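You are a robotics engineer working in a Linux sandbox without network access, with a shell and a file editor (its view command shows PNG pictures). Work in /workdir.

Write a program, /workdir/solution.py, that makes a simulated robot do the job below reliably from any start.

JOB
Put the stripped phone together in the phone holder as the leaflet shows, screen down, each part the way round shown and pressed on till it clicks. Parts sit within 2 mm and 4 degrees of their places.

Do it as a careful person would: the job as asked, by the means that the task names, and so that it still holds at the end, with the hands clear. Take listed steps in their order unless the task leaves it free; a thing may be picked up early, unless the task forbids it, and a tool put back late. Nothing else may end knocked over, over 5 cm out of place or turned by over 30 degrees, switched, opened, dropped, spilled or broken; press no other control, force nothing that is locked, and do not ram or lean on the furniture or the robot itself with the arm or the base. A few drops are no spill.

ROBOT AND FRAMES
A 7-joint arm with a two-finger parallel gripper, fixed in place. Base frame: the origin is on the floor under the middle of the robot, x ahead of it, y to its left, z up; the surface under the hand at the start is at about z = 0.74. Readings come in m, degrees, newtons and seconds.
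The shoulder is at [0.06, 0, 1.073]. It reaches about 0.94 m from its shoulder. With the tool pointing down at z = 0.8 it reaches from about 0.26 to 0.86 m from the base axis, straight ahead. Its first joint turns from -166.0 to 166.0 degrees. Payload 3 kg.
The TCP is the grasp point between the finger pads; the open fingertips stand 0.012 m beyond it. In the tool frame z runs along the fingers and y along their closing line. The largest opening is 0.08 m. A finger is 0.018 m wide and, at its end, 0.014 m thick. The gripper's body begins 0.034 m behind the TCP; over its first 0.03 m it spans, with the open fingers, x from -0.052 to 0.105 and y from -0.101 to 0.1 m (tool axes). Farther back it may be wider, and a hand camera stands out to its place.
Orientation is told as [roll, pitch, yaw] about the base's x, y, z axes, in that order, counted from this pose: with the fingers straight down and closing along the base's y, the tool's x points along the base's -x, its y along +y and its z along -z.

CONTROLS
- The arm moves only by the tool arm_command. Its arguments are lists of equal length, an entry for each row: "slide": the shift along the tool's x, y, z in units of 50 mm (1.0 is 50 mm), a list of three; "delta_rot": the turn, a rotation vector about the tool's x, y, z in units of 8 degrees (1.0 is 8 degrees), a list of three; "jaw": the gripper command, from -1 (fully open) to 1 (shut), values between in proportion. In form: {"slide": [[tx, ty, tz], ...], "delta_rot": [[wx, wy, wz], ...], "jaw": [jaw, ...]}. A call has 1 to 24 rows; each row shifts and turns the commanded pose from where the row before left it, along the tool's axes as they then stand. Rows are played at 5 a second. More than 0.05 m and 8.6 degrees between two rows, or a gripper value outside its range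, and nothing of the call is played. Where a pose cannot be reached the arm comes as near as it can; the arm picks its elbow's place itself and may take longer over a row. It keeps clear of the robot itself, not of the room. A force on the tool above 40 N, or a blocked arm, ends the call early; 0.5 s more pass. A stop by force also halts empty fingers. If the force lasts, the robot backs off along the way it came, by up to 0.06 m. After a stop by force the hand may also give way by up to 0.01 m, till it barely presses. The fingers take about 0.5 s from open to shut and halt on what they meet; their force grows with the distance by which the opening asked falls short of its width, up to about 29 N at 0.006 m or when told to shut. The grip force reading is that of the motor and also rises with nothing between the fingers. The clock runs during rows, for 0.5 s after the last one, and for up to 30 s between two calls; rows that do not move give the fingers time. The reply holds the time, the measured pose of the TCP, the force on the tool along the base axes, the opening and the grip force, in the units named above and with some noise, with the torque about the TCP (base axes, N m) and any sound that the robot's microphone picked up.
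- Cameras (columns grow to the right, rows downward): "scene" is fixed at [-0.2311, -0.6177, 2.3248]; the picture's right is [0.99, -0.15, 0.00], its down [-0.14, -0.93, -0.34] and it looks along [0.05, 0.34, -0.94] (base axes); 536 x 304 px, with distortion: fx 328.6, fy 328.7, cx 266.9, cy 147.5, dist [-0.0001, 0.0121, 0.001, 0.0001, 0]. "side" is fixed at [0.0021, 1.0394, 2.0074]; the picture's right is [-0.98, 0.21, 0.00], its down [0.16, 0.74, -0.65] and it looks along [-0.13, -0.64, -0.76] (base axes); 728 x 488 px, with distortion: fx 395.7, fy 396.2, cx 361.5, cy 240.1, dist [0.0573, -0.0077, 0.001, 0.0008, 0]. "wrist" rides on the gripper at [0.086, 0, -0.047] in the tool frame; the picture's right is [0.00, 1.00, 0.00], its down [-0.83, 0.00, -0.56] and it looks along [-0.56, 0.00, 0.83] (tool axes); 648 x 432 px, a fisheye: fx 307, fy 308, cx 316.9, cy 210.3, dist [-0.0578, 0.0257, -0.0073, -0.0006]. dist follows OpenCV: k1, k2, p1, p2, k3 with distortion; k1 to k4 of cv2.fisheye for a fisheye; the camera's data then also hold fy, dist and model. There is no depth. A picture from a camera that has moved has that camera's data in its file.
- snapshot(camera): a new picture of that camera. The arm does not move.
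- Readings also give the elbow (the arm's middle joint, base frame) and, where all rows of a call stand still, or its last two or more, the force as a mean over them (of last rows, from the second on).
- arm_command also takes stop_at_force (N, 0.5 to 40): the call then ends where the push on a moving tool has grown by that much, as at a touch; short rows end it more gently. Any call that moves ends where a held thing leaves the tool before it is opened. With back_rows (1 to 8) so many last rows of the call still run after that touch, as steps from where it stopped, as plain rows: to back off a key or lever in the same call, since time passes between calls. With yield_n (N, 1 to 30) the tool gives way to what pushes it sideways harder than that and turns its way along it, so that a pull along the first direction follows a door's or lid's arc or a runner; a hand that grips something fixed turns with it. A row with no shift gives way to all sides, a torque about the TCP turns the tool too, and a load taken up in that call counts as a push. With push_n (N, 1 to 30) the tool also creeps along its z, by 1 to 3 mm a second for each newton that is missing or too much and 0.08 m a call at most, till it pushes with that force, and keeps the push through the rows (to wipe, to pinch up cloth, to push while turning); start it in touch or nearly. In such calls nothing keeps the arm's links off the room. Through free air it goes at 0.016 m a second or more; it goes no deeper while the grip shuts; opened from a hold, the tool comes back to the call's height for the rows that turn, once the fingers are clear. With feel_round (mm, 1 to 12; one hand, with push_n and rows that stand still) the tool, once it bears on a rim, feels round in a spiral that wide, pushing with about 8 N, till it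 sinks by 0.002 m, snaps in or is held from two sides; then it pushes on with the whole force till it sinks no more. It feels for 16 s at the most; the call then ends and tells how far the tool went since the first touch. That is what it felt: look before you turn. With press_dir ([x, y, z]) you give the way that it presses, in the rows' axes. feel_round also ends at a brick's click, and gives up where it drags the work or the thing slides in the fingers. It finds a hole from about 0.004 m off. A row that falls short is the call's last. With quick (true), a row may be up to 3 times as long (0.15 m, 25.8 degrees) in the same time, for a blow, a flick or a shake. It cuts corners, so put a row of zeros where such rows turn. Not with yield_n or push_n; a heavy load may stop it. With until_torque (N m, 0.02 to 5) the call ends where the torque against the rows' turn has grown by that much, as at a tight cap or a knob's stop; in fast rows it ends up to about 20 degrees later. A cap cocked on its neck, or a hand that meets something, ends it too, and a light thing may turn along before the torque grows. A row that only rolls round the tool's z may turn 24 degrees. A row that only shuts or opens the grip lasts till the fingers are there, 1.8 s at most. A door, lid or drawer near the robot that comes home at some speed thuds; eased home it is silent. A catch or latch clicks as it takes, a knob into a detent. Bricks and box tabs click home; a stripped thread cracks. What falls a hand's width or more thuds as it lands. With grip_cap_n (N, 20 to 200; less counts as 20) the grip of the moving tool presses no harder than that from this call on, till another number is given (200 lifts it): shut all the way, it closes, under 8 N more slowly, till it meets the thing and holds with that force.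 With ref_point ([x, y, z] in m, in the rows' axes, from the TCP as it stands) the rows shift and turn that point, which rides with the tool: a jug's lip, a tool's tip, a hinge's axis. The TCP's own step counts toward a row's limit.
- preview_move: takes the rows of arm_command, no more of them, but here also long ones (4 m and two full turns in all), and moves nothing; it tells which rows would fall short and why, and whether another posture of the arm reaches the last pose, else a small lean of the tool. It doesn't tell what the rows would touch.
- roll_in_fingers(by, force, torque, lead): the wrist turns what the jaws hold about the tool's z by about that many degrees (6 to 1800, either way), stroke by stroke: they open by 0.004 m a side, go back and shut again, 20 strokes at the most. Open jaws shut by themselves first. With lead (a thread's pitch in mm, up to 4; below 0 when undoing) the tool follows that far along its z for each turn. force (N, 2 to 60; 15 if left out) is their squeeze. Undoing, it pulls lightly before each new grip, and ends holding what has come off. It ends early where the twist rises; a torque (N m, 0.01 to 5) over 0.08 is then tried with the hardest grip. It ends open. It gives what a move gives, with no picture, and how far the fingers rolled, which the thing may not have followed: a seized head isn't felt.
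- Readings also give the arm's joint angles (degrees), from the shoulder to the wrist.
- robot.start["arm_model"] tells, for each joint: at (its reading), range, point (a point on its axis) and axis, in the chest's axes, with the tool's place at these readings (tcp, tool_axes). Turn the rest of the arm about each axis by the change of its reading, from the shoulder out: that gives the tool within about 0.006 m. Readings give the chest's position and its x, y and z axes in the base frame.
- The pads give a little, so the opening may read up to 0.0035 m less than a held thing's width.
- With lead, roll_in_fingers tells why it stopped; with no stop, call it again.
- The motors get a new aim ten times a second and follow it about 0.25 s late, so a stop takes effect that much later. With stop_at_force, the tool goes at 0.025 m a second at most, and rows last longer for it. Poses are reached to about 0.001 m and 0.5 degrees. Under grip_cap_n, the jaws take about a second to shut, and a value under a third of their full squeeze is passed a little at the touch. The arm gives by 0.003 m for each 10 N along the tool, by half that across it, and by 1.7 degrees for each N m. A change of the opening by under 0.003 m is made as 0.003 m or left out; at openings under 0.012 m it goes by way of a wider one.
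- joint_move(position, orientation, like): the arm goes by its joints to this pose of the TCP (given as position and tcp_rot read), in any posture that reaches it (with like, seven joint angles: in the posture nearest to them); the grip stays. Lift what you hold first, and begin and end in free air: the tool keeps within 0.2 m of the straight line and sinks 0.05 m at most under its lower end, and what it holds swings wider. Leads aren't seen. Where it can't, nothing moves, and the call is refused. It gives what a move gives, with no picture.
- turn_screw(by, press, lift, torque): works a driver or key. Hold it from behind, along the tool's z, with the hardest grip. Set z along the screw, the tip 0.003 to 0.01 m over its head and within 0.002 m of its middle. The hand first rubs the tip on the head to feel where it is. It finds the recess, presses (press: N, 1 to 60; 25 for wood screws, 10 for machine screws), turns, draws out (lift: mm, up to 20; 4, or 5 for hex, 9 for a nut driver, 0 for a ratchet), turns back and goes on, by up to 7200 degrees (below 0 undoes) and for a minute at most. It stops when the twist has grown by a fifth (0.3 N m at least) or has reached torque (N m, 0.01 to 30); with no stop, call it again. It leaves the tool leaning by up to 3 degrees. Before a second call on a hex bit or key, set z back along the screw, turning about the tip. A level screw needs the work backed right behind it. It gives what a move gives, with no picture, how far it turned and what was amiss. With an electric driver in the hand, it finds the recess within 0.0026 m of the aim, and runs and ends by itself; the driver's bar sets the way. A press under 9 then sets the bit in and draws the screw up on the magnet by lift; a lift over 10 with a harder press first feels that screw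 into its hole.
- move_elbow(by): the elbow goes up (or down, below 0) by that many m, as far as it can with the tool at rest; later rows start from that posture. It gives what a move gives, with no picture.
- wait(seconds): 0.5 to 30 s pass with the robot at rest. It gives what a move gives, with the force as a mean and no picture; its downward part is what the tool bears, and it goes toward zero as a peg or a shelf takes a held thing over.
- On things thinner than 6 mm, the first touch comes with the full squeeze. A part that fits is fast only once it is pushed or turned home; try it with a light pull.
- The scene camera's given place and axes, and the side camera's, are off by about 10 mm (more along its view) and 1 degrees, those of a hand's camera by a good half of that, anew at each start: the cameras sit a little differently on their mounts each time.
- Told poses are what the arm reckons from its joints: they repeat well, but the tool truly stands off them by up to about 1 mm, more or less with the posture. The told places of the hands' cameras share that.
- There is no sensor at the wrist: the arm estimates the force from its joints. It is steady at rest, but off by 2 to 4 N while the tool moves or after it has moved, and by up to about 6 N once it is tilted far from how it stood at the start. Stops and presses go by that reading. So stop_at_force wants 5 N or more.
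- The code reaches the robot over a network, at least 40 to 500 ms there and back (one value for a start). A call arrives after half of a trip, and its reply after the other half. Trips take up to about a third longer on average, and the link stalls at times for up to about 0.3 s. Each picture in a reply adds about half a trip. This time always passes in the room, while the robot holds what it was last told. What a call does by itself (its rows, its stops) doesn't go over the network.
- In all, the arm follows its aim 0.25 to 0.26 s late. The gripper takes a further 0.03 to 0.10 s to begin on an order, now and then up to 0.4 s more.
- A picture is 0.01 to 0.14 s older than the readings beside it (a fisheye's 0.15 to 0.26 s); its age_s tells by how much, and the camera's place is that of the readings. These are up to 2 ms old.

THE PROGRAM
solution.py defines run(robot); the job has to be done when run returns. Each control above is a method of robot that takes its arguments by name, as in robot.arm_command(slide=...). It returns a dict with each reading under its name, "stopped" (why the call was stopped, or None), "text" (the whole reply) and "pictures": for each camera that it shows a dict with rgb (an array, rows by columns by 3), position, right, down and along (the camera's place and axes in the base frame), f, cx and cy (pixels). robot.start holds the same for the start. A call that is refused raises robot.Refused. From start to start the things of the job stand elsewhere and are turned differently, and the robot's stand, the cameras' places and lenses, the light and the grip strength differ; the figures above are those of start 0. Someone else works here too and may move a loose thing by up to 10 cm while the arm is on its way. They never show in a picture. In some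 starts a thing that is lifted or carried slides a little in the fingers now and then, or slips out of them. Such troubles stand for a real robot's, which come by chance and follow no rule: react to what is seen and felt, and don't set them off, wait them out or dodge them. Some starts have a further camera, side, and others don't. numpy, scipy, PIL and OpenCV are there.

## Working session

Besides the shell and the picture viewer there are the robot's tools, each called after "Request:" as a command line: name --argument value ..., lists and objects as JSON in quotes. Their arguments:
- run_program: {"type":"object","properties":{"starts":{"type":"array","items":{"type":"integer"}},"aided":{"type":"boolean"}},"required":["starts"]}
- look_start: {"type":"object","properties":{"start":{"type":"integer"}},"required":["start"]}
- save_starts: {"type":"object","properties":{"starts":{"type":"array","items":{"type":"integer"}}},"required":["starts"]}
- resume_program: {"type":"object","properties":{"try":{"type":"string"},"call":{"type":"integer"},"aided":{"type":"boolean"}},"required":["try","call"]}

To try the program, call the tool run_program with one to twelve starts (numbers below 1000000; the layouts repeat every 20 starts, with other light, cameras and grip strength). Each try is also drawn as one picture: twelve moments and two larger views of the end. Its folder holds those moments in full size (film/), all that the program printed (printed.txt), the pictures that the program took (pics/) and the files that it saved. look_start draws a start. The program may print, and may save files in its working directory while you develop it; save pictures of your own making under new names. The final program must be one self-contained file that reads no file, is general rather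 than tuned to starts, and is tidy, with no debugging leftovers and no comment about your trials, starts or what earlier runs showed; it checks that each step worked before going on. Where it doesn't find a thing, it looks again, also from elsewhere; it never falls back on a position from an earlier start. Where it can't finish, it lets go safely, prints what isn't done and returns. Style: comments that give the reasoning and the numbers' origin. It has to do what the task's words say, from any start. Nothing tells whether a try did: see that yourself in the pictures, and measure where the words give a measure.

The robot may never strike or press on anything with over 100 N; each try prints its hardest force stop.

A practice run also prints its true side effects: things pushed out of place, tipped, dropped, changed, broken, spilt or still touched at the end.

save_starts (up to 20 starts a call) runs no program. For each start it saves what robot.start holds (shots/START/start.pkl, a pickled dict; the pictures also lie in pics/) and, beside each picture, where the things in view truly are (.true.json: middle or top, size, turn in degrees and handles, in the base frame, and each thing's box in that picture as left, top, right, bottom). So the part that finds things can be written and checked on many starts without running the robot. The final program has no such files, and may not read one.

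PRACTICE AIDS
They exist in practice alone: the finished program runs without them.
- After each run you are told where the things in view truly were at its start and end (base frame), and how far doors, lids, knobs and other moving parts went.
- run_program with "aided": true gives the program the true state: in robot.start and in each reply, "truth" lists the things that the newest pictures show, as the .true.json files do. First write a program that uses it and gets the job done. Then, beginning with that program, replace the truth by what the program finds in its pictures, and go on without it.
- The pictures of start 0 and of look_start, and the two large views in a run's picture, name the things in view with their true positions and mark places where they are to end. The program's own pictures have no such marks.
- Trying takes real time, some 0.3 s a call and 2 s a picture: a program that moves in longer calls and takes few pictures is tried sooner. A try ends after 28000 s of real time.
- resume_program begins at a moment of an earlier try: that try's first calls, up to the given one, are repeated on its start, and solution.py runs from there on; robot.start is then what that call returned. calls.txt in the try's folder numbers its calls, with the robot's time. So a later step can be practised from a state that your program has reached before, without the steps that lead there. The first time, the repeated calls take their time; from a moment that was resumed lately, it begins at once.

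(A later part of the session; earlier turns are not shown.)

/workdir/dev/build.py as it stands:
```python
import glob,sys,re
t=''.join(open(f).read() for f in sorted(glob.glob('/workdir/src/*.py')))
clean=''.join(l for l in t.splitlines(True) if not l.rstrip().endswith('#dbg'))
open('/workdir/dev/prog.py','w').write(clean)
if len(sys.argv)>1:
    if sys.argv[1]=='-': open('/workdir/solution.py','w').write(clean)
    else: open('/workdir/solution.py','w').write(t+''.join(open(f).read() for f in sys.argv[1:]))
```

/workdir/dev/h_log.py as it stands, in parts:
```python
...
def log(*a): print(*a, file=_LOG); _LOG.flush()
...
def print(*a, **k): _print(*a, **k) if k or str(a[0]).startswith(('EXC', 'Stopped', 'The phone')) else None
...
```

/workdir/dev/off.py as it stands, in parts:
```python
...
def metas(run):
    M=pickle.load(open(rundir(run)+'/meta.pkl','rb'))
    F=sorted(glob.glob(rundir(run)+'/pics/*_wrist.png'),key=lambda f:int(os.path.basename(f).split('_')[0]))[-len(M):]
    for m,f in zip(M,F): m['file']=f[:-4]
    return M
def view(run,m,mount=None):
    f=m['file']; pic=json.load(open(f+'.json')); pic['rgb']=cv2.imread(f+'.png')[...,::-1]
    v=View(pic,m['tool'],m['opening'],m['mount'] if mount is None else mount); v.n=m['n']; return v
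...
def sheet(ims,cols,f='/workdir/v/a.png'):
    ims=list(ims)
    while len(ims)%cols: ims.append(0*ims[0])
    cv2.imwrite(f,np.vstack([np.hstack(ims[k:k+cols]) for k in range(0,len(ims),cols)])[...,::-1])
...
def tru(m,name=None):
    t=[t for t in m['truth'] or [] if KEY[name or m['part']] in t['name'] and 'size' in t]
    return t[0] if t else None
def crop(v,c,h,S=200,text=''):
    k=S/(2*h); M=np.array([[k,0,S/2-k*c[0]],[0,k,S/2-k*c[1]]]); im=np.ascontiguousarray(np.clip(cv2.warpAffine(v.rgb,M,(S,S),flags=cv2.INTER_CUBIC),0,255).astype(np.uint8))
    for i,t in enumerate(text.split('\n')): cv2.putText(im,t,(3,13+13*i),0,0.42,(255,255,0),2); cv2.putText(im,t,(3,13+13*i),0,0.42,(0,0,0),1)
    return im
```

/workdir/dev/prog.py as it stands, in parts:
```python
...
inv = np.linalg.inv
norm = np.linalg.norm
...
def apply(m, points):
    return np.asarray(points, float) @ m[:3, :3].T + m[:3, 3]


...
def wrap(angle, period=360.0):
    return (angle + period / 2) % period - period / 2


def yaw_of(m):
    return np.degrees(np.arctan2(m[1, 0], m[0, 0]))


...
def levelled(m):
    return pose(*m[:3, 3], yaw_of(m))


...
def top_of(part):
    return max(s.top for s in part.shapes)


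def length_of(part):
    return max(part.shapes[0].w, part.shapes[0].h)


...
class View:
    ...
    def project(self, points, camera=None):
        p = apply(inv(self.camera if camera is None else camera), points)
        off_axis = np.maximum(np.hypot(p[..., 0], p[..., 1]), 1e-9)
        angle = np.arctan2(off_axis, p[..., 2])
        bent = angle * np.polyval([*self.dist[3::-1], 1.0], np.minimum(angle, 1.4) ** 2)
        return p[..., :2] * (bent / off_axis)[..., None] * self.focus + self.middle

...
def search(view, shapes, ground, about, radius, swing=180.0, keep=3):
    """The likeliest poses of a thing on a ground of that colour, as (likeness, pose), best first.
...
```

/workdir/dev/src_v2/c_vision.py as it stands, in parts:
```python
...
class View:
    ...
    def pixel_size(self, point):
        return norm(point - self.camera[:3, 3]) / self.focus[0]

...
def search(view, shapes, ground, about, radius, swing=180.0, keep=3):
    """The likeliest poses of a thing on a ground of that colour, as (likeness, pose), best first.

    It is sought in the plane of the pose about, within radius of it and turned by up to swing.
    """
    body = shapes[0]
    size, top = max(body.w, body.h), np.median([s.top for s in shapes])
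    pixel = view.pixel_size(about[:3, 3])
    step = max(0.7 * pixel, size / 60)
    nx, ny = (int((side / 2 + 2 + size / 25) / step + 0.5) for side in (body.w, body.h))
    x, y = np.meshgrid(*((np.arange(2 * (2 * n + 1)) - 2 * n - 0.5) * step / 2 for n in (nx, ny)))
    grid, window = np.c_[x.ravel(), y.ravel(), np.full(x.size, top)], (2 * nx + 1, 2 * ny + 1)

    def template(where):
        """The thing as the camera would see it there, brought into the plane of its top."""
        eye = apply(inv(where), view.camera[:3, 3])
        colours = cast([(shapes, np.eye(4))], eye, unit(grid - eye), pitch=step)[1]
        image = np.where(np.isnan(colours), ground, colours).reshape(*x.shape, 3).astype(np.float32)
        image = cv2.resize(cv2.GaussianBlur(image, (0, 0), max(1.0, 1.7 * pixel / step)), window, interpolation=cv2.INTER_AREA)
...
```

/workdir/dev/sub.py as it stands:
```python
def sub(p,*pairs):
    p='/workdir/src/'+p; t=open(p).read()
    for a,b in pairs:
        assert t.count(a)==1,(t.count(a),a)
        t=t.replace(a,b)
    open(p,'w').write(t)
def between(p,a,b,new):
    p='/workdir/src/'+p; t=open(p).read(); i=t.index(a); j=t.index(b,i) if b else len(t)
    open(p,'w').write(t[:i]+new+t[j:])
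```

```bash
cd /workdir; show(){ echo "--- $1 $2"; awk -v a="==== $2" 'index($0,a){p=1} p&&/injected/{q=1} p&&q{print; n++} /^OUTCOME/&&p{exit} n>'$3'{exit}' runs/031_start$1/log.txt | cut -c1-190; }; show 128 "main" 14; show 123 inner 14; show 127 battery 14; show 126 loud 12; show 122 loud 40; show 123 loud 30
```

```text
--- 128 main
  injected at [-30.2 -0.7 40.0 | -0.3 0.0 -0.1]
  TROUBLE INJECTED drop 297
      truth coin motor [419, 304, 763] (-31.0, 0)
      truth grilled earpiece [432, 316, 763] (-44.0, 0)
      truth headphone module [443, 328, 763] (-46.0, 0)
      truth phone main board [448, 299, 764] (-45.0, 0)
  inspect [-30.2 -0.7 20.5 | -0.3 0.0 0.0] ['0.43', '0.39']
  inspect [-15.6 6.5 20.5 | -23.2 0.0 0.0] ['0.55', '0.52']
  recognised None 0.74
  inspect [-276.2 -3.2 12.8 | 3.5 0.0 0.0] ['0.51', '0.50']
  recognised None 0.67
  overview -30 -1 0.53(3 21) 0.51(-3 -12) 0.51(-53 18) 0.48(-7 22) 0.56(-29 3) 0.55(-53 18) 0.51(4 21) 0.50(-8 -7) 0.80(-29 0) 0.55(-10 -9) 0.54(-54 13) 0.53(40 -39)
  inspect [-9.8 -8.6 20.5 | 102.9 0.0 0.0] ['0.54', '0.48']
  recognised None 0.97
  inspect [-52.8 18.1 10.8 | -97.1 0.0 0.0] ['0.51', '0.51']
--- 123 inner
  injected at [-105.4 16.5 42.6 | 3.1 0.5 -0.1]
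  TROUBLE INJECTED drop 502
      truth coin motor [455, 409, 763] (-44.0, 0)
      truth grilled earpiece [467, 421, 763] (-44.0, 0)
      truth square camera [479, 409, 765] (-45.0, 0)
      truth inner cover [433, 485, 745] (-44.0, 6)
  inspect [-105.5 16.4 10.8 | 3.1 0.0 0.0] ['0.54', '0.51']
  inspect [-111.8 27.8 10.8 | -91.2 0.0 0.0] ['0.50', '0.50']
  recognised None 0.79
  inspect [-263.9 51.4 10.8 | 9.9 0.0 0.0] ['0.35', '0.31']
  recognised None 0.48
  overview -106 16 0.53(-113 26) 0.52(-113 27) 0.50(-120 18) 0.41(-113 30) 0.49(-120 18) 0.36(-120 17) 0.33(-113 23) 0.32(-114 24) 0.35(-57 27) 0.33(-41 -3) 0.30(-24 0) 0.29(37 -48)
  inspect [-112.8 25.9 10.8 | 88.6 0.0 0.0] ['0.49', '0.47']
  recognised None 0.68
  inspect [-119.6 18.3 10.8 | 0.0 0.0 0.0] ['0.54', '0.53']
--- 127 battery
  injected at [107.6 2.6 40.2 | -0.6 0.3 0.4]
  TROUBLE INJECTED drop 846
      truth flat battery [564, 258, 745] (-46.0, 5)
  inspect [107.9 2.6 10.8 | -0.6 0.0 0.0] ['0.44', '0.26']
  recognised None 0.86
  inspect [234.0 7.5 10.8 | -1.7 0.0 0.0] ['0.32', '0.31']
  overview 108 3 0.58(136 0) 0.54(130 -0) 0.52(49 -0) 0.48(50 9) 0.57(130 -0) 0.53(136 0) 0.51(50 -5) 0.47(127 -73) 0.52(6 -70) 0.49(41 -16) 0.48(54 -10) 0.44(-25 -16)
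  inspect [136.3 0.3 10.8 | 177.1 0.0 0.0] ['0.49', '0.36']
  recognised None 0.81
  inspect [129.7 -0.2 10.8 | -0.0 0.0 0.0] ['0.51', '0.51']
  inspect [138.3 -9.7 10.8 | 174.3 0.0 0.0] ['0.47', '0.33']
  recognised None 0.69
  inspect [49.2 -0.5 10.8 | 148.6 0.0 0.0] ['0.55', '0.49']
  recognised None 0.71
  inspect [5.9 -69.5 20.5 | -91.4 0.0 0.0] []
--- 126 loud
  injected at [52.2 -0.5 40.9 | -0.0 -0.2 0.3]
  TROUBLE INJECTED drop 760
      truth long loudspeaker [465, 353, 764] (-51.0, 8)
  inspect [52.2 -0.5 24.7 | -0.0 0.0 0.0] ['0.45', '0.45']
  inspect [48.5 -13.5 24.7 | -74.3 0.0 0.0] ['0.40', '0.38']
  recognised None 0.67
  inspect [-151.8 49.1 10.8 | -6.6 0.0 0.0] ['0.47', '0.47']
  recognised None 0.68
  overview 52 0 0.69(115 28) 0.68(115 28) 0.65(149 -58) 0.64(149 -58) 0.54(115 28) 0.54(115 28) 0.50(34 23) 0.49(28 -20) 0.35(-20 9) 0.33(45 -1) 0.32(-7 -2) 0.32(0 -1)
  inspect [115.1 27.7 10.8 | -177.1 0.0 0.0] ['0.60', '0.58']
  recognised None 1.00
  inspect [149.4 -57.5 10.8 | 180.0 0.0 0.0] ['0.42', '0.41']
  recognised None 0.79
--- 122 loud
  injected at [41.9 2.8 39.7 | 0.7 0.3 0.5]
  TROUBLE INJECTED drop 630
      truth long loudspeaker [458, 376, 762] (-44.0, 3)
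  inspect [41.7 3.0 20.5 | 0.7 0.0 0.0] ['0.46', '0.45']
  inspect [35.3 14.8 20.5 | 32.1 0.0 0.0] ['0.40', '0.37']
  recognised ('[7.3 2.7 14.8 | -178.1 11.0 4.1]', '0.66') 1.03
  again [7.3 2.6 14.8 | -178.8 10.9 3.4] 0.56
  grip 180 [0.0 -3.0 4.4 | 180.0 0.0 -4.0] opening 67.5 False spare 228
  descent 18.0:0 14.8:0 12.3:-0 10.1:0 8.0:-1 5.9:-0 3.3:0 1.1:0  [ 0.18 -1.02 -0.99]
  TROUBLE the fingers do not get down beside it 658
  inspect [7.3 2.5 14.9 | -178.8 0.0 0.0] ['0.30', '0.30']
  inspect [-184.5 72.8 10.8 | 10.6 0.0 0.0] ['0.48', '0.42']
  recognised None 0.69
  overview 7 2 0.52(47 -56) 0.52(47 -56) 0.51(-107 -18) 0.51(15 -56) 0.45(24 17) 0.43(-9 6) 0.42(6 -19) 0.42(3 -19) 0.36(24 11) 0.33(-19 10) 0.32(-1 -0) 0.31(-6 -35)
  inspect [46.9 -55.6 10.8 | 88.6 0.0 0.0] ['0.28', '0.27']
  inspect [-106.8 -17.9 10.8 | -168.6 0.0 0.0] ['0.52', '0.51']
  inspect [-95.3 -14.3 10.8 | -0.0 0.0 0.0] ['0.35', '0.33']
  recognised None 0.63
  inspect [14.8 -55.7 10.8 | -91.4 0.0 0.0] ['0.26', '0.25']
  inspect [24.4 16.7 10.8 | 2.9 0.0 0.0] ['0.45', '0.34']
  recognised ('[23.0 12.2 18.9 | -0.4 0.1 -1.0]', '0.91') 1.35
  grip 180 [0.0 0.0 1.6 | 180.0 0.0 0.0] opening 61.5 True spare 246
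  descent 18.4:1 15.1:1 12.7:1 10.9:1 8.3:1 5.2:1 3.3:1 0.9:4 0.4:3  [-0.19  0.07 -0.43]
  gripped 52.7 of 53.5, 18 N, load 4
      truth phone frame [436, 387, 761] (-43.0, 3)
      truth phone main board [413, 407, 764] (-42.0, 3)
      truth square camera [409, 411, 766] (-44.0, 3)
      truth narrow charging board [474, 351, 764] (-42.0, 3)
      truth inner cover [408, 412, 766] (-42.0, 3)
      truth long loudspeaker [458, 376, 765] (-43.0, 0)
  in hand [-0.36 -0.24 -2.75] [ 2.15 -0.33  0.35] 0.86
      truth long loudspeaker [470, 347, 786] (-43.0, 1)
  watch [-0.73  0.09  0.06] [-0.61 -0.65  0.18] 0.86 opening 52.7
  holder at hover [-0.15  0.29  0.11  0.    0.    0.09] 0.79
  down [ 0.21 -0.29 -4.74  0.2   0.01  0.19] 8.2:1 8.0:3 7.7:4 
      truth phone frame [436, 387, 762] (-43.0, 1)
      truth phone main board [414, 407, 765] (-43.0, 1)
      truth square camera [409, 411, 767] (-44.0, 1)
      truth narrow charging board [474, 351, 765] (-42.0, 1)
      truth inner cover [408, 412, 767] (-43.0, 1)
      truth long loudspeaker [471, 347, 768] (-44.0, 2)
--- 123 loud
  injected at [53.5 0.2 40.2 | 0.2 0.2 0.2]
  TROUBLE INJECTED drop 584
      truth long loudspeaker [542, 347, 765] (-44.0, 0)
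  inspect [53.5 0.2 24.7 | 0.2 0.0 0.0] ['0.49', '0.48']
  inspect [48.6 15.0 24.7 | 77.3 0.0 0.0] ['0.48', '0.45']
  recognised None 0.89
  inspect [-184.7 65.2 10.8 | 10.1 0.0 0.0] ['0.50', '0.46']
  recognised None 0.70
  overview 53 0 0.73(145 53) 0.71(179 -31) 0.70(146 52) 0.70(179 -32) 0.56(145 53) 0.55(145 53) 0.51(35 25) 0.50(179 -32) 0.34(-46 -15) 0.34(-11 -27) 0.34(-55 -34) 0.34(1 -1)
  inspect [145.5 53.0 10.8 | -177.1 0.0 0.0] ['0.63', '0.61']
  recognised None 0.99
  inspect [179.2 -31.0 10.8 | 180.0 0.0 0.0] ['0.49', '0.48']
  recognised None 0.82
  inspect [34.7 24.7 10.8 | 94.3 0.0 0.0] ['0.53', '0.50']
  recognised None 0.46
  overview -235 -15 0.55(-365 68) 0.54(-365 69) 0.52(-347 -42) 0.50(-347 -36) 0.51(-382 49) 0.50(-365 68) 0.50(-383 48) 0.48(-365 69)
  inspect [-364.8 68.3 10.8 | -2.9 0.0 0.0] ['0.24']
  inspect [-347.3 -41.7 10.8 | 180.0 0.0 0.0] ['0.33', '0.31']
  inspect [-382.0 49.1 10.8 | 91.4 0.0 0.0] ['0.36', '0.32']
  inspect [-373.3 62.1 10.8 | -2.9 0.0 0.0] ['0.23', '0.21']
  inspect [-347.3 -35.5 10.8 | 0.0 0.0 0.0] ['0.31', '0.28']
  overview 0 -15 0.67(7 -20) 0.66(6 -20) 0.66(0 22) 0.65(-9 2) 0.55(7 -20) 0.54(7 -20) 0.52(-9 1) 0.52(8 21) 0.40(-31 11) 0.39(54 1) 0.39(-11 -24) 0.38(-4 0)
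  inspect [7.3 -20.2 10.8 | -88.6 0.0 0.0] ['0.45', '0.45']
  inspect [9.9 -20.1 10.8 | 91.4 0.0 0.0] ['0.39', '0.39']
  recognised ('[11.9 -21.8 12.8 | -90.0 13.6 1.4]', '0.56') 0.98
  again [10.8 -21.9 11.7 | -89.2 13.7 0.7] 0.52
  grip 270 [0.0 -0.0 6.8 | -90.0 0.0 -4.0] opening 22.9 False spare 285
  descent 17.4:-1 15.2:0 12.7:1 10.7:3 8.0:1 5.6:0 3.4:1 0.8:0 0.8:0  [-0.26 -0.99 -0.56]
  TROUBLE the fingers do not get down beside it 654
  inspect [10.9 -22.0 11.6 | -89.2 0.0 0.0] ['0.47', '0.46']
  inspect [10.0 -20.3 11.6 | 90.8 0.0 0.0] ['0.33', '0.33']
```

```bash
cd /workdir; cat dev/off.py; cat dev/rec.py; cat dev/sheet.py | head -30
```

```text
import sys,time,json,pickle,glob,os; sys.path.insert(0,'/workdir/dev')
from prog import *
np.set_printoptions(precision=2,suppress=True,linewidth=200)
def ps(m): return '[%.1f %.1f %.1f | %.1f %.1f %.1f]' % (*m[:3, 3], *Rotation.from_matrix(m[:3, :3]).as_euler('xyz', degrees=True)[::-1])
def rundir(r):
    return r if os.path.isdir(r) else glob.glob('/workdir/runs/'+r)[0]
def metas(run):
    M=pickle.load(open(rundir(run)+'/meta.pkl','rb'))
    F=sorted(glob.glob(rundir(run)+'/pics/*_wrist.png'),key=lambda f:int(os.path.basename(f).split('_')[0]))[-len(M):]
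    for m,f in zip(M,F): m['file']=f[:-4]
    return M
def view(run,m,mount=None):
    f=m['file']; pic=json.load(open(f+'.json')); pic['rgb']=cv2.imread(f+'.png')[...,::-1]
    v=View(pic,m['tool'],m['opening'],m['mount'] if mount is None else mount); v.n=m['n']; return v
def overlay(v,shapes,where,others=(),k=4,box=None,text='',gamma=0.8,reach=1.5):
    e=v.expect(shapes,where,others)
    if box is None:
        p=v.project(apply(where,rims(shapes[:1],0.8)[0])); c=(p.min(0)+p.max(0))/2; h=(p.max(0)-p.min(0)).max()/2+12
    else: c,h=np.array(box[:2],float),box[2]
    S=k if k>20 else int(2*h*k); k=S/(2*h)
    M=np.array([[k,0,S/2-k*c[0]],[0,k,S/2-k*c[1]]]); im=cv2.warpAffine(v.rgb,M,(S,S),flags=cv2.INTER_CUBIC)
    im=np.ascontiguousarray((255*(np.clip(im,0,255)/255)**gamma).astype(np.uint8))
    if len(e.points):
        p=e.pixels; found,weight,_=v.measure(e,reach); miss=np.abs(np.sum((p-found)*e.across,1))
        for q,w,m in zip(p@M[:,:2].T+M[:,2],weight,miss):
            cv2.circle(im,(int(q[0]*4),int(q[1]*4)),3,(0,255,0) if w>0.5 and m<0.8 else (255,0,0) if w>0.5 else (255,0,255),-1,cv2.LINE_AA,2)
    for i,t in enumerate(text.split('\n')): cv2.putText(im,t,(3,13+13*i),0,0.42,(255,255,0),2); cv2.putText(im,t,(3,13+13*i),0,0.42,(0,0,0),1)
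    return im
def sheet(ims,cols,f='/workdir/v/a.png'):
    ims=list(ims)
    while len(ims)%cols: ims.append(0*ims[0])
    cv2.imwrite(f,np.vstack([np.hstack(ims[k:k+cols]) for k in range(0,len(ims),cols)])[...,::-1])
KEY={'frame':'phone frame','headphone module':'headphone','earpiece':'earpiece','coin motor':'coin','main board':'main board','camera':'square camera','charging board':'charging board','inner cover':'inner cover','loudspeaker':'loudspeaker','battery':'battery','back shell':'back shell'}
PART={p.name:p for p in PARTS}
def tru(m,name=None):
    t=[t for t in m['truth'] or [] if KEY[name or m['part']] in t['name'] and 'size' in t]
    return t[0] if t else None
def crop(v,c,h,S=200,text=''):
    k=S/(2*h); M=np.array([[k,0,S/2-k*c[0]],[0,k,S/2-k*c[1]]]); im=np.ascontiguousarray(np.clip(cv2.warpAffine(v.rgb,M,(S,S),flags=cv2.INTER_CUBIC),0,255).astype(np.uint8))
    for i,t in enumerate(text.split('\n')): cv2.putText(im,t,(3,13+13*i),0,0.42,(255,255,0),2); cv2.putText(im,t,(3,13+13*i),0,0.42,(0,0,0),1)
    return im
from off import *
def leanings(part):
    body = part.shapes[0]
    if is_small(part): return [(0,0)]+[(a*np.cos(t),a*np.sin(t)) for a in (15,30) for t in np.radians(np.arange(0,360,45))]
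    limits = [min(30, np.degrees(np.arcsin(min(1, 26 / side)))) for side in (body.w, body.h)]
    return [(limits[0] * a, limits[1] * b) for a in np.linspace(-1, 1, 7) for b in np.linspace(-1, 1, 7) if np.hypot(a, b) < 1.1]

def ground_of(view, about, part):
    return np.median(view.plan(about, 20, (length_of(part)+20) / 40).reshape(-1, 3)[np.hypot(*np.meshgrid(*[np.arange(-20,21)]*2)).ravel()>18], axis=0)

def refine(views, part, where, leaning, others=()):
    body=part.shapes[0]
    loose, turn = 1.5 + length_of(part) / 40, 6 if part.period else 0
    ray = unit(apply(inv(where), views[0].camera[:3, 3]))
    pitch, roll = (leaning * min(30, np.degrees(26 / side)) for side in (body.w, body.h))
    moves = [*np.diag((loose, loose, 0, roll, pitch, turn)), np.r_[14 * ray, 0, 0, 0]]
    where = sweep(views, part.shapes, where, moves, others)
    lean = 4 if leaning else 0.3
    return fit(part.shapes, where, views, (3, 3, 3, lean, lean, turn), others, reach=3)

def recognise(views, part, hint, others=(), verbose=False):
    steep=views[0]; ground=ground_of(steep,hint,part)
    hits=[w for _,w in search(steep, part.shapes, ground, levelled(hint), 16, part.period/2, keep=2)]
    fits=[refine(views,part,w,0,others) for w in hits]
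    best=max(fits,key=lambda f:f.support,default=None)
    lev=best.support if best else 0
    fs=[refine(views,part,w,1,others) for w in hits]
    if verbose: print('     ',[('%.2f t%.0f'%(f.support,tilt_of(f.pose))) for f in fs])
    f=max(fs,key=lambda f:f.support,default=None)
    if f and f.support>best.support+0.05: best=f
    return best,lev
if __name__=='__main__':
    rng=np.random.default_rng(0)
    for s in sys.argv[1:]:
        M=[m for m in metas('027_start'+s) if m['label']=='drop-near']
        for name in dict.fromkeys(m['part'] for m in M):
            ms=[m for m in M if m['part']==name]
            if len(ms)<2: continue
            t=tru(ms[0]); part=PART[name]; c=1e3*np.array(t['centre']); vs=[view('',m) for m in ms]
            eye=vs[0].camera[:3,3]; p=eye+(c-eye)*(751+top_of(part)/2-eye[2])/(c[2]-eye[2])+np.r_[rng.normal(0,2,2),0]
            t0=time.time(); f,lev=recognise(vs,part,pose(p[0],p[1],751,-45),verbose=t['tilt']>3)
            if f is None: print(s,name,'none',t['tilt']); continue
            d=apply(f.pose,(0,0,top_of(part)/2))-c
            print('%2s %-17s sup %.2f (level %.2f) d %s yaw %+.0f tilt %.0f/%d  %.1fs'%(s,name,f.support,lev,np.round(d,1),wrap(yaw_of(f.pose)-t['yaw'],part.period or 1e-9),tilt_of(f.pose),t['tilt'],time.time()-t0),flush=True)
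import sys, glob, os; sys.path.insert(0,'dev')
from cam import *
d=sys.argv[1]; rows=[]; box=[int(v) for v in os.environ.get('BOX','250,385,250,350').split(',')]; k=float(os.environ.get('K',2.2))
for n in sys.argv[2:]:
    r=[]
    for f in sorted(glob.glob(f'{d}/{n}_*.pkl'))[:7]:
        im=cv2.resize(load(f)['pic']['rgb'][box[2]:box[3],box[0]:box[1]],None,fx=k,fy=k,interpolation=cv2.INTER_CUBIC)
        im=(255*(im/255.)**0.65).astype(np.uint8); cv2.putText(im,os.path.basename(f)[:-4],(3,12),0,0.45,(255,0,0),1); r.append(im)
    rows.append(np.hstack(r))
W=max(r.shape[1] for r in rows)
save('v/a.png',np.vstack([np.pad(r,((0,0),(0,W-r.shape[1]),(0,0))) for r in rows]))
```

```bash
cd /workdir/dev; cat > d1.py <<'E'
from off import *
import re
def drops(runs='031'):
    out=[]
    for d in sorted(glob.glob('/workdir/runs/%s_*'%runs)):
        M=metas(d)
        for l in open(d+'/log.txt'):
            m=re.search(r'TROUBLE INJECTED drop (\d+)',l)
            if m:
                n=int(m.group(1)); k=[i for i,x in enumerate(M) if x['n']>n][0]
                out.append((os.path.basename(d)[9:],M[k:k+3]))
    return out
if __name__=='__main__':
    ims=[]
    for s,ms in drops():
        m=ms[0]; v=view('',m); t=tru(m)
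        if not t: print(s,m['part'],'no truth'); continue
        c=1e3*np.array(t['centre']); h=m['extra']['holder']; p=apply(inv(h),c); ls=inv(h)@m['extra']['last_seen']
        print(s,'%-15s'%m['part'],'true',np.round(p,0),'yaw %.0f tilt %d'%(wrap(t['yaw']-yaw_of(h)),t['tilt']),'hint off',np.round(p[:2]-ls[:2,3]),'dyaw %.0f'%wrap(t['yaw']-yaw_of(m['extra']['last_seen'])))
        if m['part'] not in ('frame','back shell'): ims.append(crop(v,v.project(c),85,230,s+' '+m['part']+'\ntilt %d'%t['tilt']))
    sheet(ims,7)
E
python d1.py
```

```text
120 frame           true [ 88. -47.  13.] yaw 26 tilt 21 hint off [ 22. -19.] dyaw 20
120 main board      true [-131.  -19.    1.] yaw 1 tilt 0 hint off [-22.  -5.] dyaw 0
120 charging board  true [-137.  -26.    1.] yaw 148 tilt 177 hint off [-15.   5.] dyaw 146
120 inner cover     true [-276.   44.   12.] yaw 2 tilt 0 hint off [-19.   3.] dyaw 0
120 loudspeaker     true [-179.   45.    7.] yaw 1 tilt 0 hint off [-17.   3.] dyaw -1
120 battery         true [32. -4. 28.] yaw -2 tilt 5 hint off [ 5. -2.] dyaw -4
120 back shell      true [148.  33.  19.] yaw 19 tilt 6 hint off [23.  6.] dyaw 4
121 frame           true [ 53. -26.  22.] yaw 2 tilt 0 hint off [ 21. -10.] dyaw 1
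121 main board      true [-169.    1.    5.] yaw -4 tilt 0 hint off [-21.   1.] dyaw -2
121 charging board  true [19. -2. 22.] yaw -2 tilt 0 hint off [-22.  -1.] dyaw -2
122 frame           true [142. -79.   9.] yaw -13 tilt 6 hint off [ 17. -11.] dyaw -1
122 main board      true [-97. -11.   5.] yaw -1 tilt 18 hint off [-21.  -4.] dyaw -3
122 charging board  true [-130.  -15.    5.] yaw 9 tilt 0 hint off [-21.  -1.] dyaw 1
122 inner cover     true [-97.  -8.   6.] yaw 1 tilt 18 hint off [-60.  -7.] dyaw 1
122 loudspeaker     true [23. 11. 21.] yaw 1 tilt 3 hint off [-18.   8.] dyaw 0
123 frame           true [ 37. -23.  23.] yaw -1 tilt 7 hint off [ 16. -11.] dyaw -1
123 main board      true [-56.  -1.  27.] yaw 2 tilt 0 hint off [-25.  -3.] dyaw 2
123 charging board  true [-30. -11.  27.] yaw -58 tilt 6 hint off [-25.  -5.] dyaw -61
123 inner cover     true [-122.   22.    6.] yaw 1 tilt 6 hint off [-17.   5.] dyaw -2
123 loudspeaker     true [53.  1. 26.] yaw 1 tilt 0 hint off [-1.  1.] dyaw 1
124 frame           true [ 238. -130.   14.] yaw -9 tilt 0 hint off [11. -5.] dyaw 0
124 main board      true [-52.  -8.  26.] yaw 1 tilt 0 hint off [-23.  -7.] dyaw 1
124 charging board  true [ -2. -16.  24.] yaw 3 tilt 3 hint off [-21.  -7.] dyaw 1
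124 inner cover     true [-238.   19.   12.] yaw 11 tilt 0 hint off [-23.   2.] dyaw 1
124 loudspeaker     true [-106.   24.    2.] yaw 9 tilt 0 hint off [-25.   2.] dyaw 2
124 battery         true [104. -18.   7.] yaw -1 tilt 11 hint off [29. -8.] dyaw 1
124 back shell      true [174.  35.  14.] yaw -8 tilt 10 hint off [23.  6.] dyaw -3
125 frame           true [132. -59.  13.] yaw -14 tilt 1 hint off [26. -4.] dyaw -2
125 main board      true [-118.    3.    5.] yaw 177 tilt 180 hint off [-64.   2.] dyaw 179
126 frame           true [ 98. -78.   9.] yaw 0 tilt 8 hint off [ 15. -10.] dyaw -0
126 main board      true [-29.  -0.  22.] yaw -1 tilt 0 hint off [ 1. -0.] dyaw -1
126 charging board  true [40. -2. 22.] yaw 6 tilt 7 hint off [-13.  -2.] dyaw 6
126 inner cover     true [-233.   57.   10.] yaw -7 tilt 0 hint off [-12.   3.] dyaw -1
126 loudspeaker     true [44. -0. 21.] yaw -6 tilt 8 hint off [-8. -0.] dyaw -6
127 frame           true [ 76. -31.  18.] yaw 7 tilt 16 hint off [ 21. -11.] dyaw 8
127 main board      true [-161.   -1.    5.] yaw -3 tilt 0 hint off [-24.   0.] dyaw -0
127 charging board  true [-146.   -7.    4.] yaw -6 tilt 24 hint off [-22.  -1.] dyaw -2
127 inner cover     true [-91.  18.   8.] yaw -7 tilt 26 hint off [-53.  18.] dyaw -7
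127 loudspeaker     true [-104.   50.    2.] yaw -78 tilt 35 hint off [-38.   9.] dyaw -75
127 battery         true [131.   3.   4.] yaw -1 tilt 5 hint off [23.  0.] dyaw -0
127 back shell      true [147.  70.  12.] yaw -3 tilt 10 hint off [17. 15.] dyaw -2
128 frame           true [148. -82.   9.] yaw -5 tilt 6 hint off [17. -9.] dyaw 2
128 main board      true [-29.  -2.  27.] yaw 0 tilt 0 hint off [ 2. -1.] dyaw 0
129 frame           true [107. -64.  17.] yaw -4 tilt 4 hint off [ 17. -10.] dyaw 0
```

View /workdir/v/a.png

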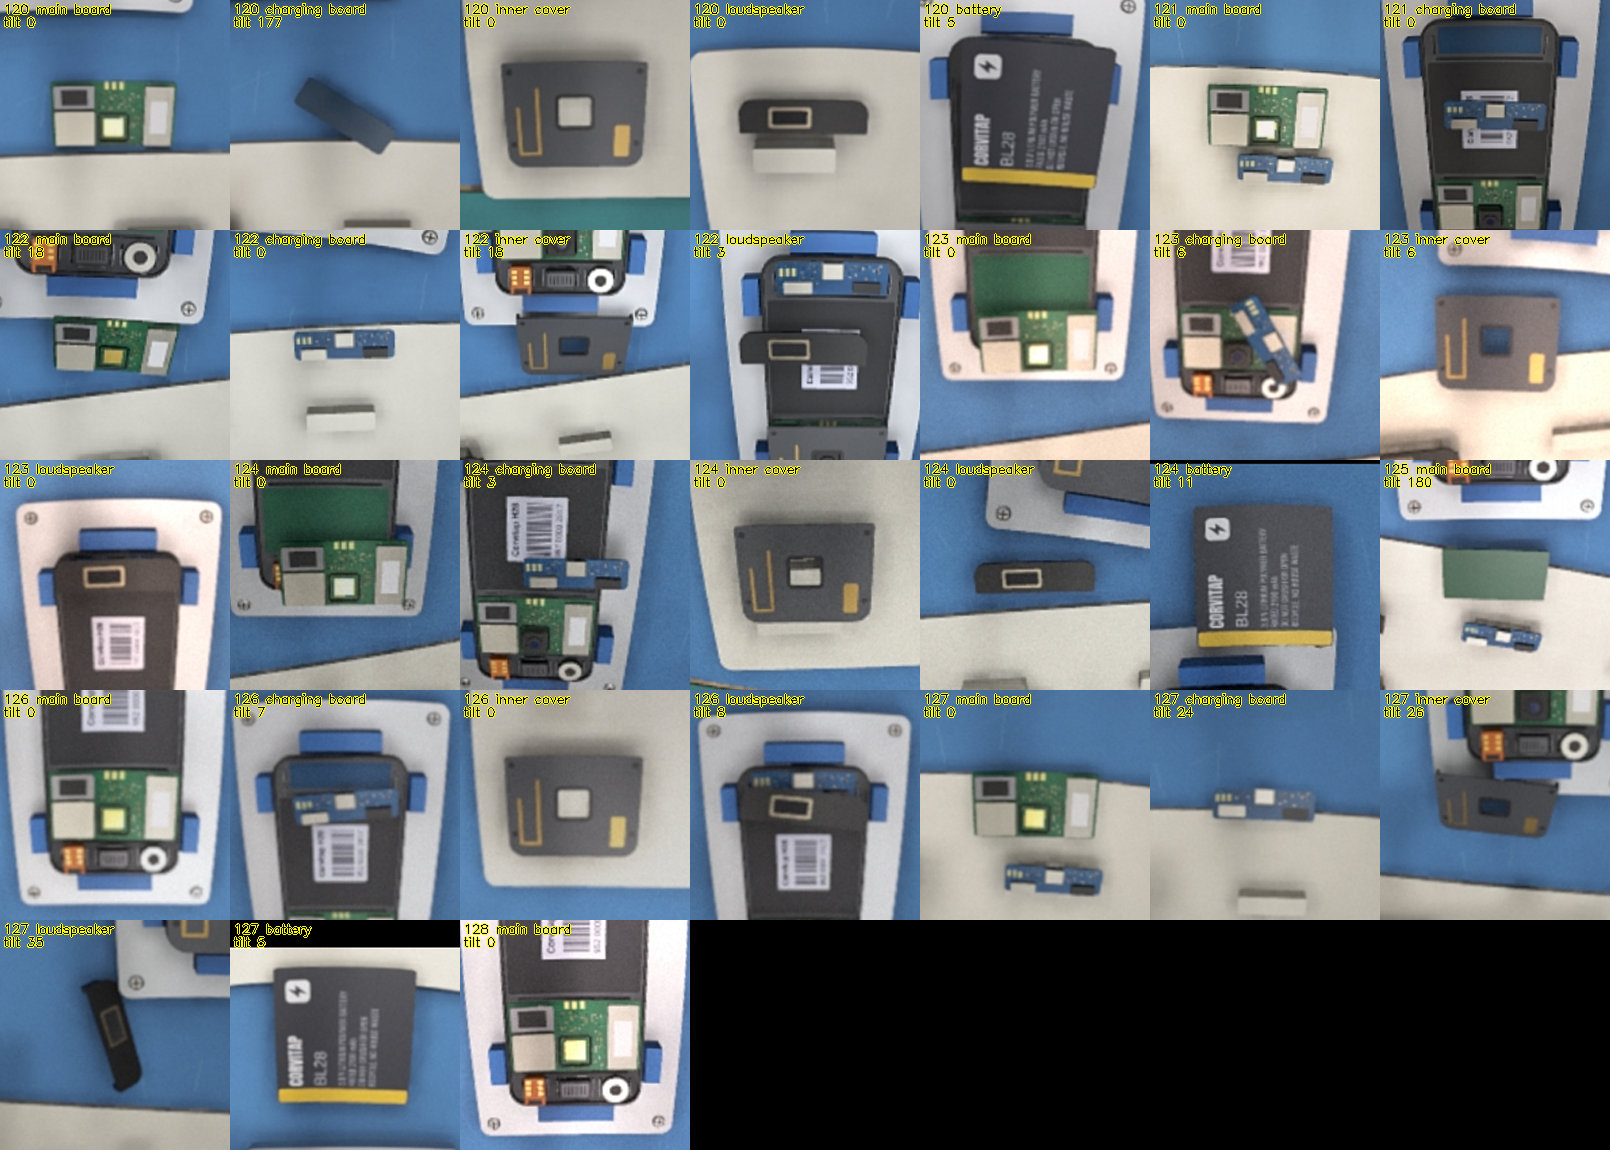

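```bash
cd /workdir/dev; nproc; python - <<'E'
from sub import *
sub('c_vision.py',
('''    It is sought in the plane of the pose about, within radius of it and turned by up to swing.
    """
    body = shapes[0]
''','''    It is sought in the plane of the pose about, within radius of it and turned by up to swing.
    On a mixed ground, given as None, only the pattern of its top counts.
    """
    body = shapes[0]
'''),
('''    nx, ny = (int((side / 2 + 2 + size / 25) / step + 0.5) for side in (body.w, body.h))
''','''    margin, ground = (-1.5 * step, body.colour) if ground is None else (2 + size / 25, ground)
    nx, ny = (int((side / 2 + margin) / step + 0.5) for side in (body.w, body.h))
'''))
E
python build.py; cat > d2.py <<'E'
from d1 import *
def right(v,part,w,t):
    c=1e3*np.array(t['centre']); mid=apply(w,(0,0,(top_of(part)+part.shapes[0].low)/2))
    d=norm(v.project(mid)-v.project(c))*v.pixel_size(c)
    return d<4+length_of(part)/20 and (not part.period or abs(wrap(yaw_of(w)-t['yaw'],part.period))<12)
for s,ms in drops():
    m=ms[0]; v=view('',m); t=tru(m); part=PART[m['part']]; hint=levelled(m['extra']['last_seen'])
    plan = v.plan(hint, 20, (length_of(part) + 20) / 40)
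    ground = np.median(np.vstack([plan[0], plan[-1], plan[:, 0], plan[:, -1]]), axis=0)
    line='%s %-15s t%-3d'%(s,part.name,t['tilt'])
    for g in (ground,None):
        t0=time.time(); H=search(v,part.shapes,g,hint,35,180,4)
        line+=' | '+' '.join('%.2f%s'%(l,'*' if right(v,part,w,t) else ' ') for l,w in H).ljust(23)+' %.1fs'%(time.time()-t0)
    print(line,flush=True)
E
python d2.py
```

```text
2
120 frame           t21  | 0.69* 0.43  0.43  0.36  0.7s | 0.85* 0.54  0.53  0.44  0.5s
120 main board      t0   | 0.73* 0.37  0.36  0.35  1.2s | 0.78* 0.51  0.49  0.47  0.9s
120 charging board  t177 | 0.47  0.44  0.41  0.40  1.0s | 0.65  0.64  0.59  0.57  0.7s
120 inner cover     t0   | 0.88* 0.70  0.62  0.58  1.1s | 0.47* 0.30  0.28  0.28  0.8s
120 loudspeaker     t0   | 0.74* 0.67  0.45  0.43  0.6s | 0.52* 0.44  0.44  0.43  0.4s
120 battery         t5   | 0.55  0.52  0.51  0.49  1.2s | 0.75* 0.57  0.55  0.54  0.8s
120 back shell      t6   | 0.70* 0.59  0.38  0.33  1.2s | 0.52* 0.30  0.29  0.26  0.9s
121 frame           t0   | 0.72* 0.45  0.42  0.42  0.7s | 0.84* 0.54  0.52  0.49  0.5s
121 main board      t0   | 0.59* 0.46  0.42  0.37  1.4s | 0.84* 0.67  0.57  0.51  0.9s
121 charging board  t0   | 0.43  0.40  0.40  0.40* 1.1s | 0.81* 0.62  0.61  0.61  0.7s
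122 frame           t6   | 0.68* 0.33  0.32  0.27  0.7s | 0.87* 0.42  0.41  0.29  0.5s
122 main board      t18  | 0.39* 0.36  0.36  0.35  1.2s | 0.66* 0.54  0.50  0.50  0.9s
122 charging board  t0   | 0.72* 0.45  0.43  0.41  0.9s | 0.87* 0.64  0.62  0.61  0.7s
122 inner cover     t18  | 0.43  0.40  0.39  0.35  1.0s | 0.42  0.38  0.31  0.31  0.8s
122 loudspeaker     t3   | 0.53  0.52  0.51  0.51  0.6s | 0.57* 0.54  0.48  0.48  0.5s
123 frame           t7   | 0.76* 0.46  0.42  0.40  0.7s | 0.89* 0.59  0.49  0.48  0.5s
123 main board      t0   | 0.46  0.46  0.44* 0.42  1.3s | 0.87* 0.73  0.60  0.56  0.9s
123 charging board  t6   | 0.46  0.42  0.41  0.39  1.0s | 0.90* 0.74  0.73  0.66  0.7s
123 inner cover     t6   | 0.54  0.51  0.49* 0.41  1.0s | 0.63* 0.40  0.38  0.30  0.8s
123 loudspeaker     t0   | 0.61  0.59  0.57  0.55  0.6s | 0.68* 0.55  0.47  0.47  0.4s
124 frame           t0   | 0.62* 0.36  0.35  0.30  0.6s | 0.88* 0.47  0.43  0.36  0.5s
124 main board      t0   | 0.62* 0.53  0.41  0.41  1.3s | 0.83* 0.70  0.58  0.54  0.9s
124 charging board  t3   | 0.55  0.53  0.52  0.52  1.0s | 0.86* 0.73  0.64  0.64  0.7s
124 inner cover     t0   | 0.85* 0.72  0.57  0.55  1.0s | 0.50* 0.30  0.28  0.28  0.7s
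124 loudspeaker     t0   | 0.75* 0.54  0.34  0.28  0.5s | 0.62* 0.45  0.43  0.43  0.4s
124 battery         t11  | 0.65* 0.50  0.43  0.38  1.2s | 0.73* 0.63  0.51  0.45  0.8s
124 back shell      t10  | 0.67* 0.57  0.42  0.35  1.2s | 0.48* 0.27  0.25  0.23  0.9s
125 frame           t1   | 0.73* 0.36  0.36  0.34  0.6s | 0.89* 0.46  0.44  0.44  0.5s
125 main board      t180 | 0.41  0.41  0.40  0.37  1.2s | 0.56  0.55  0.53  0.51  0.9s
126 frame           t8   | 0.68* 0.52  0.34  0.33  0.7s | 0.88* 0.60  0.46  0.44  0.5s
126 main board      t0   | 0.54  0.51  0.48  0.48  1.2s | 0.92* 0.72  0.68  0.67  0.8s
126 charging board  t7   | 0.42  0.41  0.40  0.39  0.9s | 0.90* 0.68  0.68  0.67  0.6s
126 inner cover     t0   | 0.84* 0.67  0.64  0.58  0.9s | 0.46* 0.33  0.32  0.29  0.7s
126 loudspeaker     t8   | 0.57  0.56  0.55  0.55  0.6s | 0.73* 0.50  0.45  0.45  0.4s
127 frame           t16  | 0.75* 0.51  0.49  0.47  0.6s | 0.86* 0.62  0.60  0.57  0.5s
127 main board      t0   | 0.58* 0.34  0.33  0.33  1.1s | 0.86* 0.52  0.51  0.50  0.8s
127 charging board  t24  | 0.59* 0.46  0.46  0.44  0.8s | 0.85* 0.68  0.65  0.60  0.6s
127 inner cover     t26  | 0.39  0.35  0.34  0.34  0.9s | 0.43  0.36  0.33  0.30  0.7s
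127 loudspeaker     t35  | 0.59* 0.56  0.37  0.36  0.6s | 0.45  0.45  0.45  0.43  0.4s
127 battery         t5   | 0.53  0.51* 0.40  0.38  1.3s | 0.60  0.53* 0.51  0.38  0.8s
127 back shell      t10  | 0.66* 0.57  0.40  0.34  1.1s | 0.49* 0.29  0.26  0.24  0.9s
128 frame           t6   | 0.67* 0.32  0.30  0.28  0.7s | 0.87* 0.42  0.39  0.29  0.5s
128 main board      t0   | 0.53  0.50  0.48  0.48  1.3s | 0.87* 0.73  0.66  0.64  0.9s
129 frame           t4   | 0.69* 0.35  0.34  0.32  0.6s | 0.87* 0.44  0.42  0.41  0.4s
```

```bash
cd /workdir; show(){ echo "--- $1 $2"; awk -v a="==== $2" 'index($0,a){p=1} p&&/injected/{q=1} p&&q&&!/overview|inspect|recognised None|holder at/{print; n++} /^OUTCOME/&&p{exit} n>'$3'{exit}' runs/031_start$1/log.txt | cut -c1-150; }; show 121 "charging" 26; show 126 charging 34; show 124 loud 30;  show 124 charging 14; show 123 charging 10
```

```text
--- 121 charging
  injected at [41.0 -1.5 40.4 | -0.5 0.0 0.0]
  TROUBLE INJECTED drop 377
      truth square camera [443, 445, 764] (-45.0, 0)
      truth narrow charging board [480, 405, 763] (-47.0, 0)
  recognised ('[18.2 -1.8 20.6 | -1.2 -0.1 0.3]', '0.78') 1.38
  again [18.3 -1.9 20.9 | -2.0 -0.6 0.8] 0.74
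  grip 180 [-0.0 -6.0 -1.2 | 180.0 0.0 -4.0] opening 63.5 True spare 237
  descent 17.7:-0 15.4:-2 12.3:-0 10.2:-2 7.8:-1 4.8:-1 2.9:0 0.5:0  [-0.48 -1.47 -0.36]
  gripped 41.7 of 43.5, 16 N, load 0
      truth phone frame [469, 419, 760] (-45.0, 0)
      truth grilled earpiece [432, 457, 763] (-45.0, 0)
      truth headphone module [443, 469, 763] (-45.0, 0)
      truth square camera [443, 445, 765] (-45.0, 0)
      truth narrow charging board [478, 403, 763] (-47.0, 0)
  in hand [-1.38 -0.28  0.93] [-4.26  1.2  -0.1 ] 0.53
      truth phone frame [499, 401, 779] (-44.0, 4)
      truth coin motor [450, 426, 784] (-44.0, 4)
      truth grilled earpiece [461, 438, 783] (-44.0, 4)
      truth headphone module [473, 451, 782] (-44.0, 4)
      truth phone main board [478, 422, 782] (-44.0, 4)
      truth square camera [473, 426, 784] (-44.0, 4)
      truth narrow charging board [509, 385, 782] (-45.0, 4)
  watch [-0.35  0.    0.29] [ 0.16  0.82 -0.19] 0.56 opening 41.5
  down [ 0.08 -1.18 -3.18  0.39  0.1  -0.16] 7.8:-1 6.7:0 6.6:2 6.3:4 6.2:6 
      truth phone frame [500, 399, 764] (-44.0, 3)
      truth coin motor [451, 424, 769] (-44.0, 3)
      truth grilled earpiece [462, 436, 768] (-44.0, 3)
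--- 126 charging
  injected at [52.6 0.1 40.6 | -0.1 0.0 -0.2]
  TROUBLE INJECTED drop 422
      truth narrow charging board [460, 355, 764] (-39.0, 7)
  recognised ('[39.3 -2.1 21.5 | 6.0 -10.0 -0.8]', '0.60') 1.07
  again [39.3 -2.0 21.5 | 5.9 -9.5 -0.6] 0.60
  grip 180 [-0.0 0.0 1.5 | 180.0 0.0 0.0] opening 51.5 False spare 266
  descent 17.9:0 14.8:-0 12.7:1 10.8:0 7.5:0 5.4:-0 2.5:-1 0.2:-0  [-0.06  0.54 -0.16]
  gripped 34.2 of 43.5, 0 N, load -0
  TROUBLE it is not between the fingers 449
      truth narrow charging board [459, 356, 763] (-44.0, 8)
  recognised ('[38.9 -1.5 21.7 | 1.7 -11.3 0.1]', '0.60') 1.09
  again [38.8 -1.5 21.7 | 1.5 -10.9 0.3] 0.61
  grip 180 [0.0 -6.0 1.1 | 180.0 0.0 -4.0] opening 63.5 False spare 285
  descent 18.1:0 14.6:0 12.7:0 10.3:-0 8.1:-0 5.9:-2 2.8:-1 0.5:-1 0.0:-1  [ 0.   -1.56  0.07]
  gripped 35.5 of 43.5, 4 N, load 3
  TROUBLE it is not between the fingers 477
      truth phone frame [433, 384, 760] (-45.0, 0)
      truth phone main board [412, 405, 762] (-45.0, 0)
      truth narrow charging board [460, 356, 763] (-45.0, 7)
  recognised ('[38.4 -0.3 22.2 | -0.3 -12.6 0.5]', '0.54') 1.04
  again [38.4 -0.8 21.9 | 0.2 -13.7 -0.3] 0.51
  grip 360 [-0.0 -6.0 -0.4 | -0.0 0.0 4.0] opening 63.5 False spare 281
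  descent 17.7:-0 15.8:1 13.7:1 10.5:0 8.4:1 5.3:0 3.2:-0 1.0:1 0.1:1  [-0.07  0.98 -0.05]
  gripped 35.8 of 43.5, 6 N, load 4
  TROUBLE it is not between the fingers 546
      truth headphone module [407, 434, 763] (-44.0, 0)
      truth square camera [407, 410, 765] (-46.0, 0)
      truth narrow charging board [460, 358, 763] (-44.0, 0)
  recognised ('[36.6 0.4 19.4 | 0.6 3.4 -2.1]', '0.67') 1.21
  again [36.4 0.7 19.8 | 1.6 2.8 -0.9] 0.49
  grip 270 [-0.0 0.0 1.2 | -90.0 0.0 3.0] opening 16.5 False spare 258
  descent 17.7:0 15.4:0 12.6:1 10.5:0 7.2:-0 4.9:-0 3.1:-0 1.0:-0  [ 0.06  0.96 -0.97]
  gripped 11.5 of 13.0, 17 N, load 5
      truth coin motor [384, 409, 763] (-45.0, 0)
      truth grilled earpiece [396, 421, 763] (-44.0, 0)
--- 124 loud
  injected at [-81.7 22.4 40.5 | 7.2 0.3 0.2]
  TROUBLE INJECTED drop 579
      truth long loudspeaker [446, 476, 743] (-36.0, 0)
  recognised ('[-105.7 24.4 0.2 | 9.0 0.1 -0.1]', '0.98') 1.72
  again [-105.7 24.4 0.4 | 8.9 0.2 0.0] 0.96
  grip 180 [-0.0 -0.0 1.5 | 180.0 0.0 0.0] opening 61.5 True spare 183
  descent 17.8:0 14.6:0 12.7:0 9.3:1 7.3:1 5.2:1 2.1:1 0.3:1  [ 0.03 -0.51 -0.29]
  gripped 52.5 of 53.5, 20 N, load 0
      truth long loudspeaker [446, 477, 743] (-36.0, 0)
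  in hand [ 0.08  0.22 -1.11] [-3.16  0.96 -0.08] 0.37
      truth long loudspeaker [542, 348, 783] (-45.0, 0)
  watch [-0.37 -0.28  0.83] [ 2.92 -1.02  0.13] 0.59 opening 52.5
  down [ 0.06 -0.38 -1.35 -0.1   0.   -0.31] 8.0:0 7.3:0 5.2:0 4.9:0 4.4:3 4.3:5 
      truth phone frame [504, 384, 760] (-45.0, 0)
      truth square camera [479, 410, 765] (-46.0, 0)
      truth long loudspeaker [542, 347, 765] (-45.0, 0)
  watch [ 1.46  0.1  -1.  ] [-0.08  2.13  0.01] 0.59 opening 52.5
  TROUBLE it has slid in the fingers 619
  lay aside [-0.0 -105.0 0.0 | -0.0 0.0 0.0]
  down [-0.22  0.01 -0.25 -0.04 -0.14  0.09] 14.3:-0 13.4:-0 11.2:-0 10.2:-0 9.1:-0 8.2:-0 7.2:-0 5.1:0 3.9:0 3.4:-0 3.2:3 3.2:5 
      truth long loudspeaker [429, 310, 743] (-45.0, 0)
  recognised ('[-0.6 -105.1 -0.3 | 0.1 0.2 -0.0]', '0.99') 1.83
  again [-0.6 -105.1 -0.4 | 0.1 0.5 0.0] 0.95
  grip 180 [0.0 -0.0 1.5 | 180.0 0.0 0.0] opening 61.5 True spare 309
  descent 17.8:0 14.5:0 12.7:0 9.5:1 7.5:0 5.2:1 2.1:0 0.2:1 0.2:1  [-0.08  0.15 -0.22]
  gripped 52.5 of 53.5, 21 N, load 0
  in hand [ 0.46 -0.05 -0.39] [-0.12 -0.38 -0.  ] 0.64
      truth long loudspeaker [542, 346, 784] (-45.0, 0)
  watch [ 0.27 -0.   -0.12] [ 0.03 -0.05 -0.03] 0.61 opening 52.5
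  down [-0.1  -0.06 -1.86  0.    0.1  -0.03] 8.0:0 7.2:0 6.2:0 5.0:2 4.9:5 
      truth phone main board [483, 406, 762] (-44.0, 0)
--- 124 charging
  injected at [19.0 -9.1 41.6 | 2.2 -0.2 -0.3]
  TROUBLE INJECTED drop 384
      truth narrow charging board [491, 374, 764] (-42.0, 3)
  recognised ('[-2.2 -16.3 21.9 | 2.4 1.7 -2.9]', '0.70') 1.26
  again [-2.1 -16.2 21.9 | 2.5 0.6 -3.1] 0.70
  grip 180 [-0.0 -0.0 -1.0 | 180.0 0.0 -4.0] opening 51.5 True spare 231
  descent 17.9:0 14.7:0 12.6:0 9.7:0 7.6:0 5.3:0 2.6:0 0.2:-0  [ 0.18 -0.48 -0.22]
  gripped 42.9 of 43.5, 19 N, load -0
      truth coin motor [455, 410, 763] (-45.0, 0)
      truth narrow charging board [492, 374, 765] (-43.0, 2)
  in hand [ 0.26 -0.04 -0.78] [-2.7   0.01 -0.25] 0.73
      truth narrow charging board [543, 347, 782] (-45.0, 3)
  watch [-0.14 -0.06  0.1 ] [ 0.38 -0.55 -0.62] 0.72 opening 42.9
  down [-0.03  0.01 -2.9   0.    0.02  0.07] 8.2:0 7.0:0 6.2:0 5.9:5 
      truth coin motor [455, 410, 763] (-46.0, 0)
--- 123 charging
  injected at [-5.1 -5.9 40.2 | 2.7 0.3 -0.0]
  TROUBLE INJECTED drop 444
      truth narrow charging board [475, 396, 766] (-103.0, 6)
  recognised ('[-28.9 -11.8 23.3 | -59.4 -0.0 -0.4]', '0.57') 1.19
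  grip 180 [-0.0 0.0 0.6 | 180.0 0.0 3.0] opening 51.5 True spare 219
  descent 18.6:-1 15.6:-1 13.4:-1 11.3:-0 8.1:-1 6.0:0 3.1:0 1.0:-0 0.1:-1  [-0.19  0.84  0.  ]
  gripped 43.0 of 43.5, 16 N, load -1
      truth narrow charging board [475, 396, 767] (-104.0, 8)
  in hand [ 0.35 -0.03 -2.43] [-3.27 -2.62 -0.17] 0.74
      truth narrow charging board [541, 347, 785] (-44.0, 5)
  watch [-0.17  0.    0.19] [ 0.59 -0.66 -0.75] 0.68 opening 43.0
```

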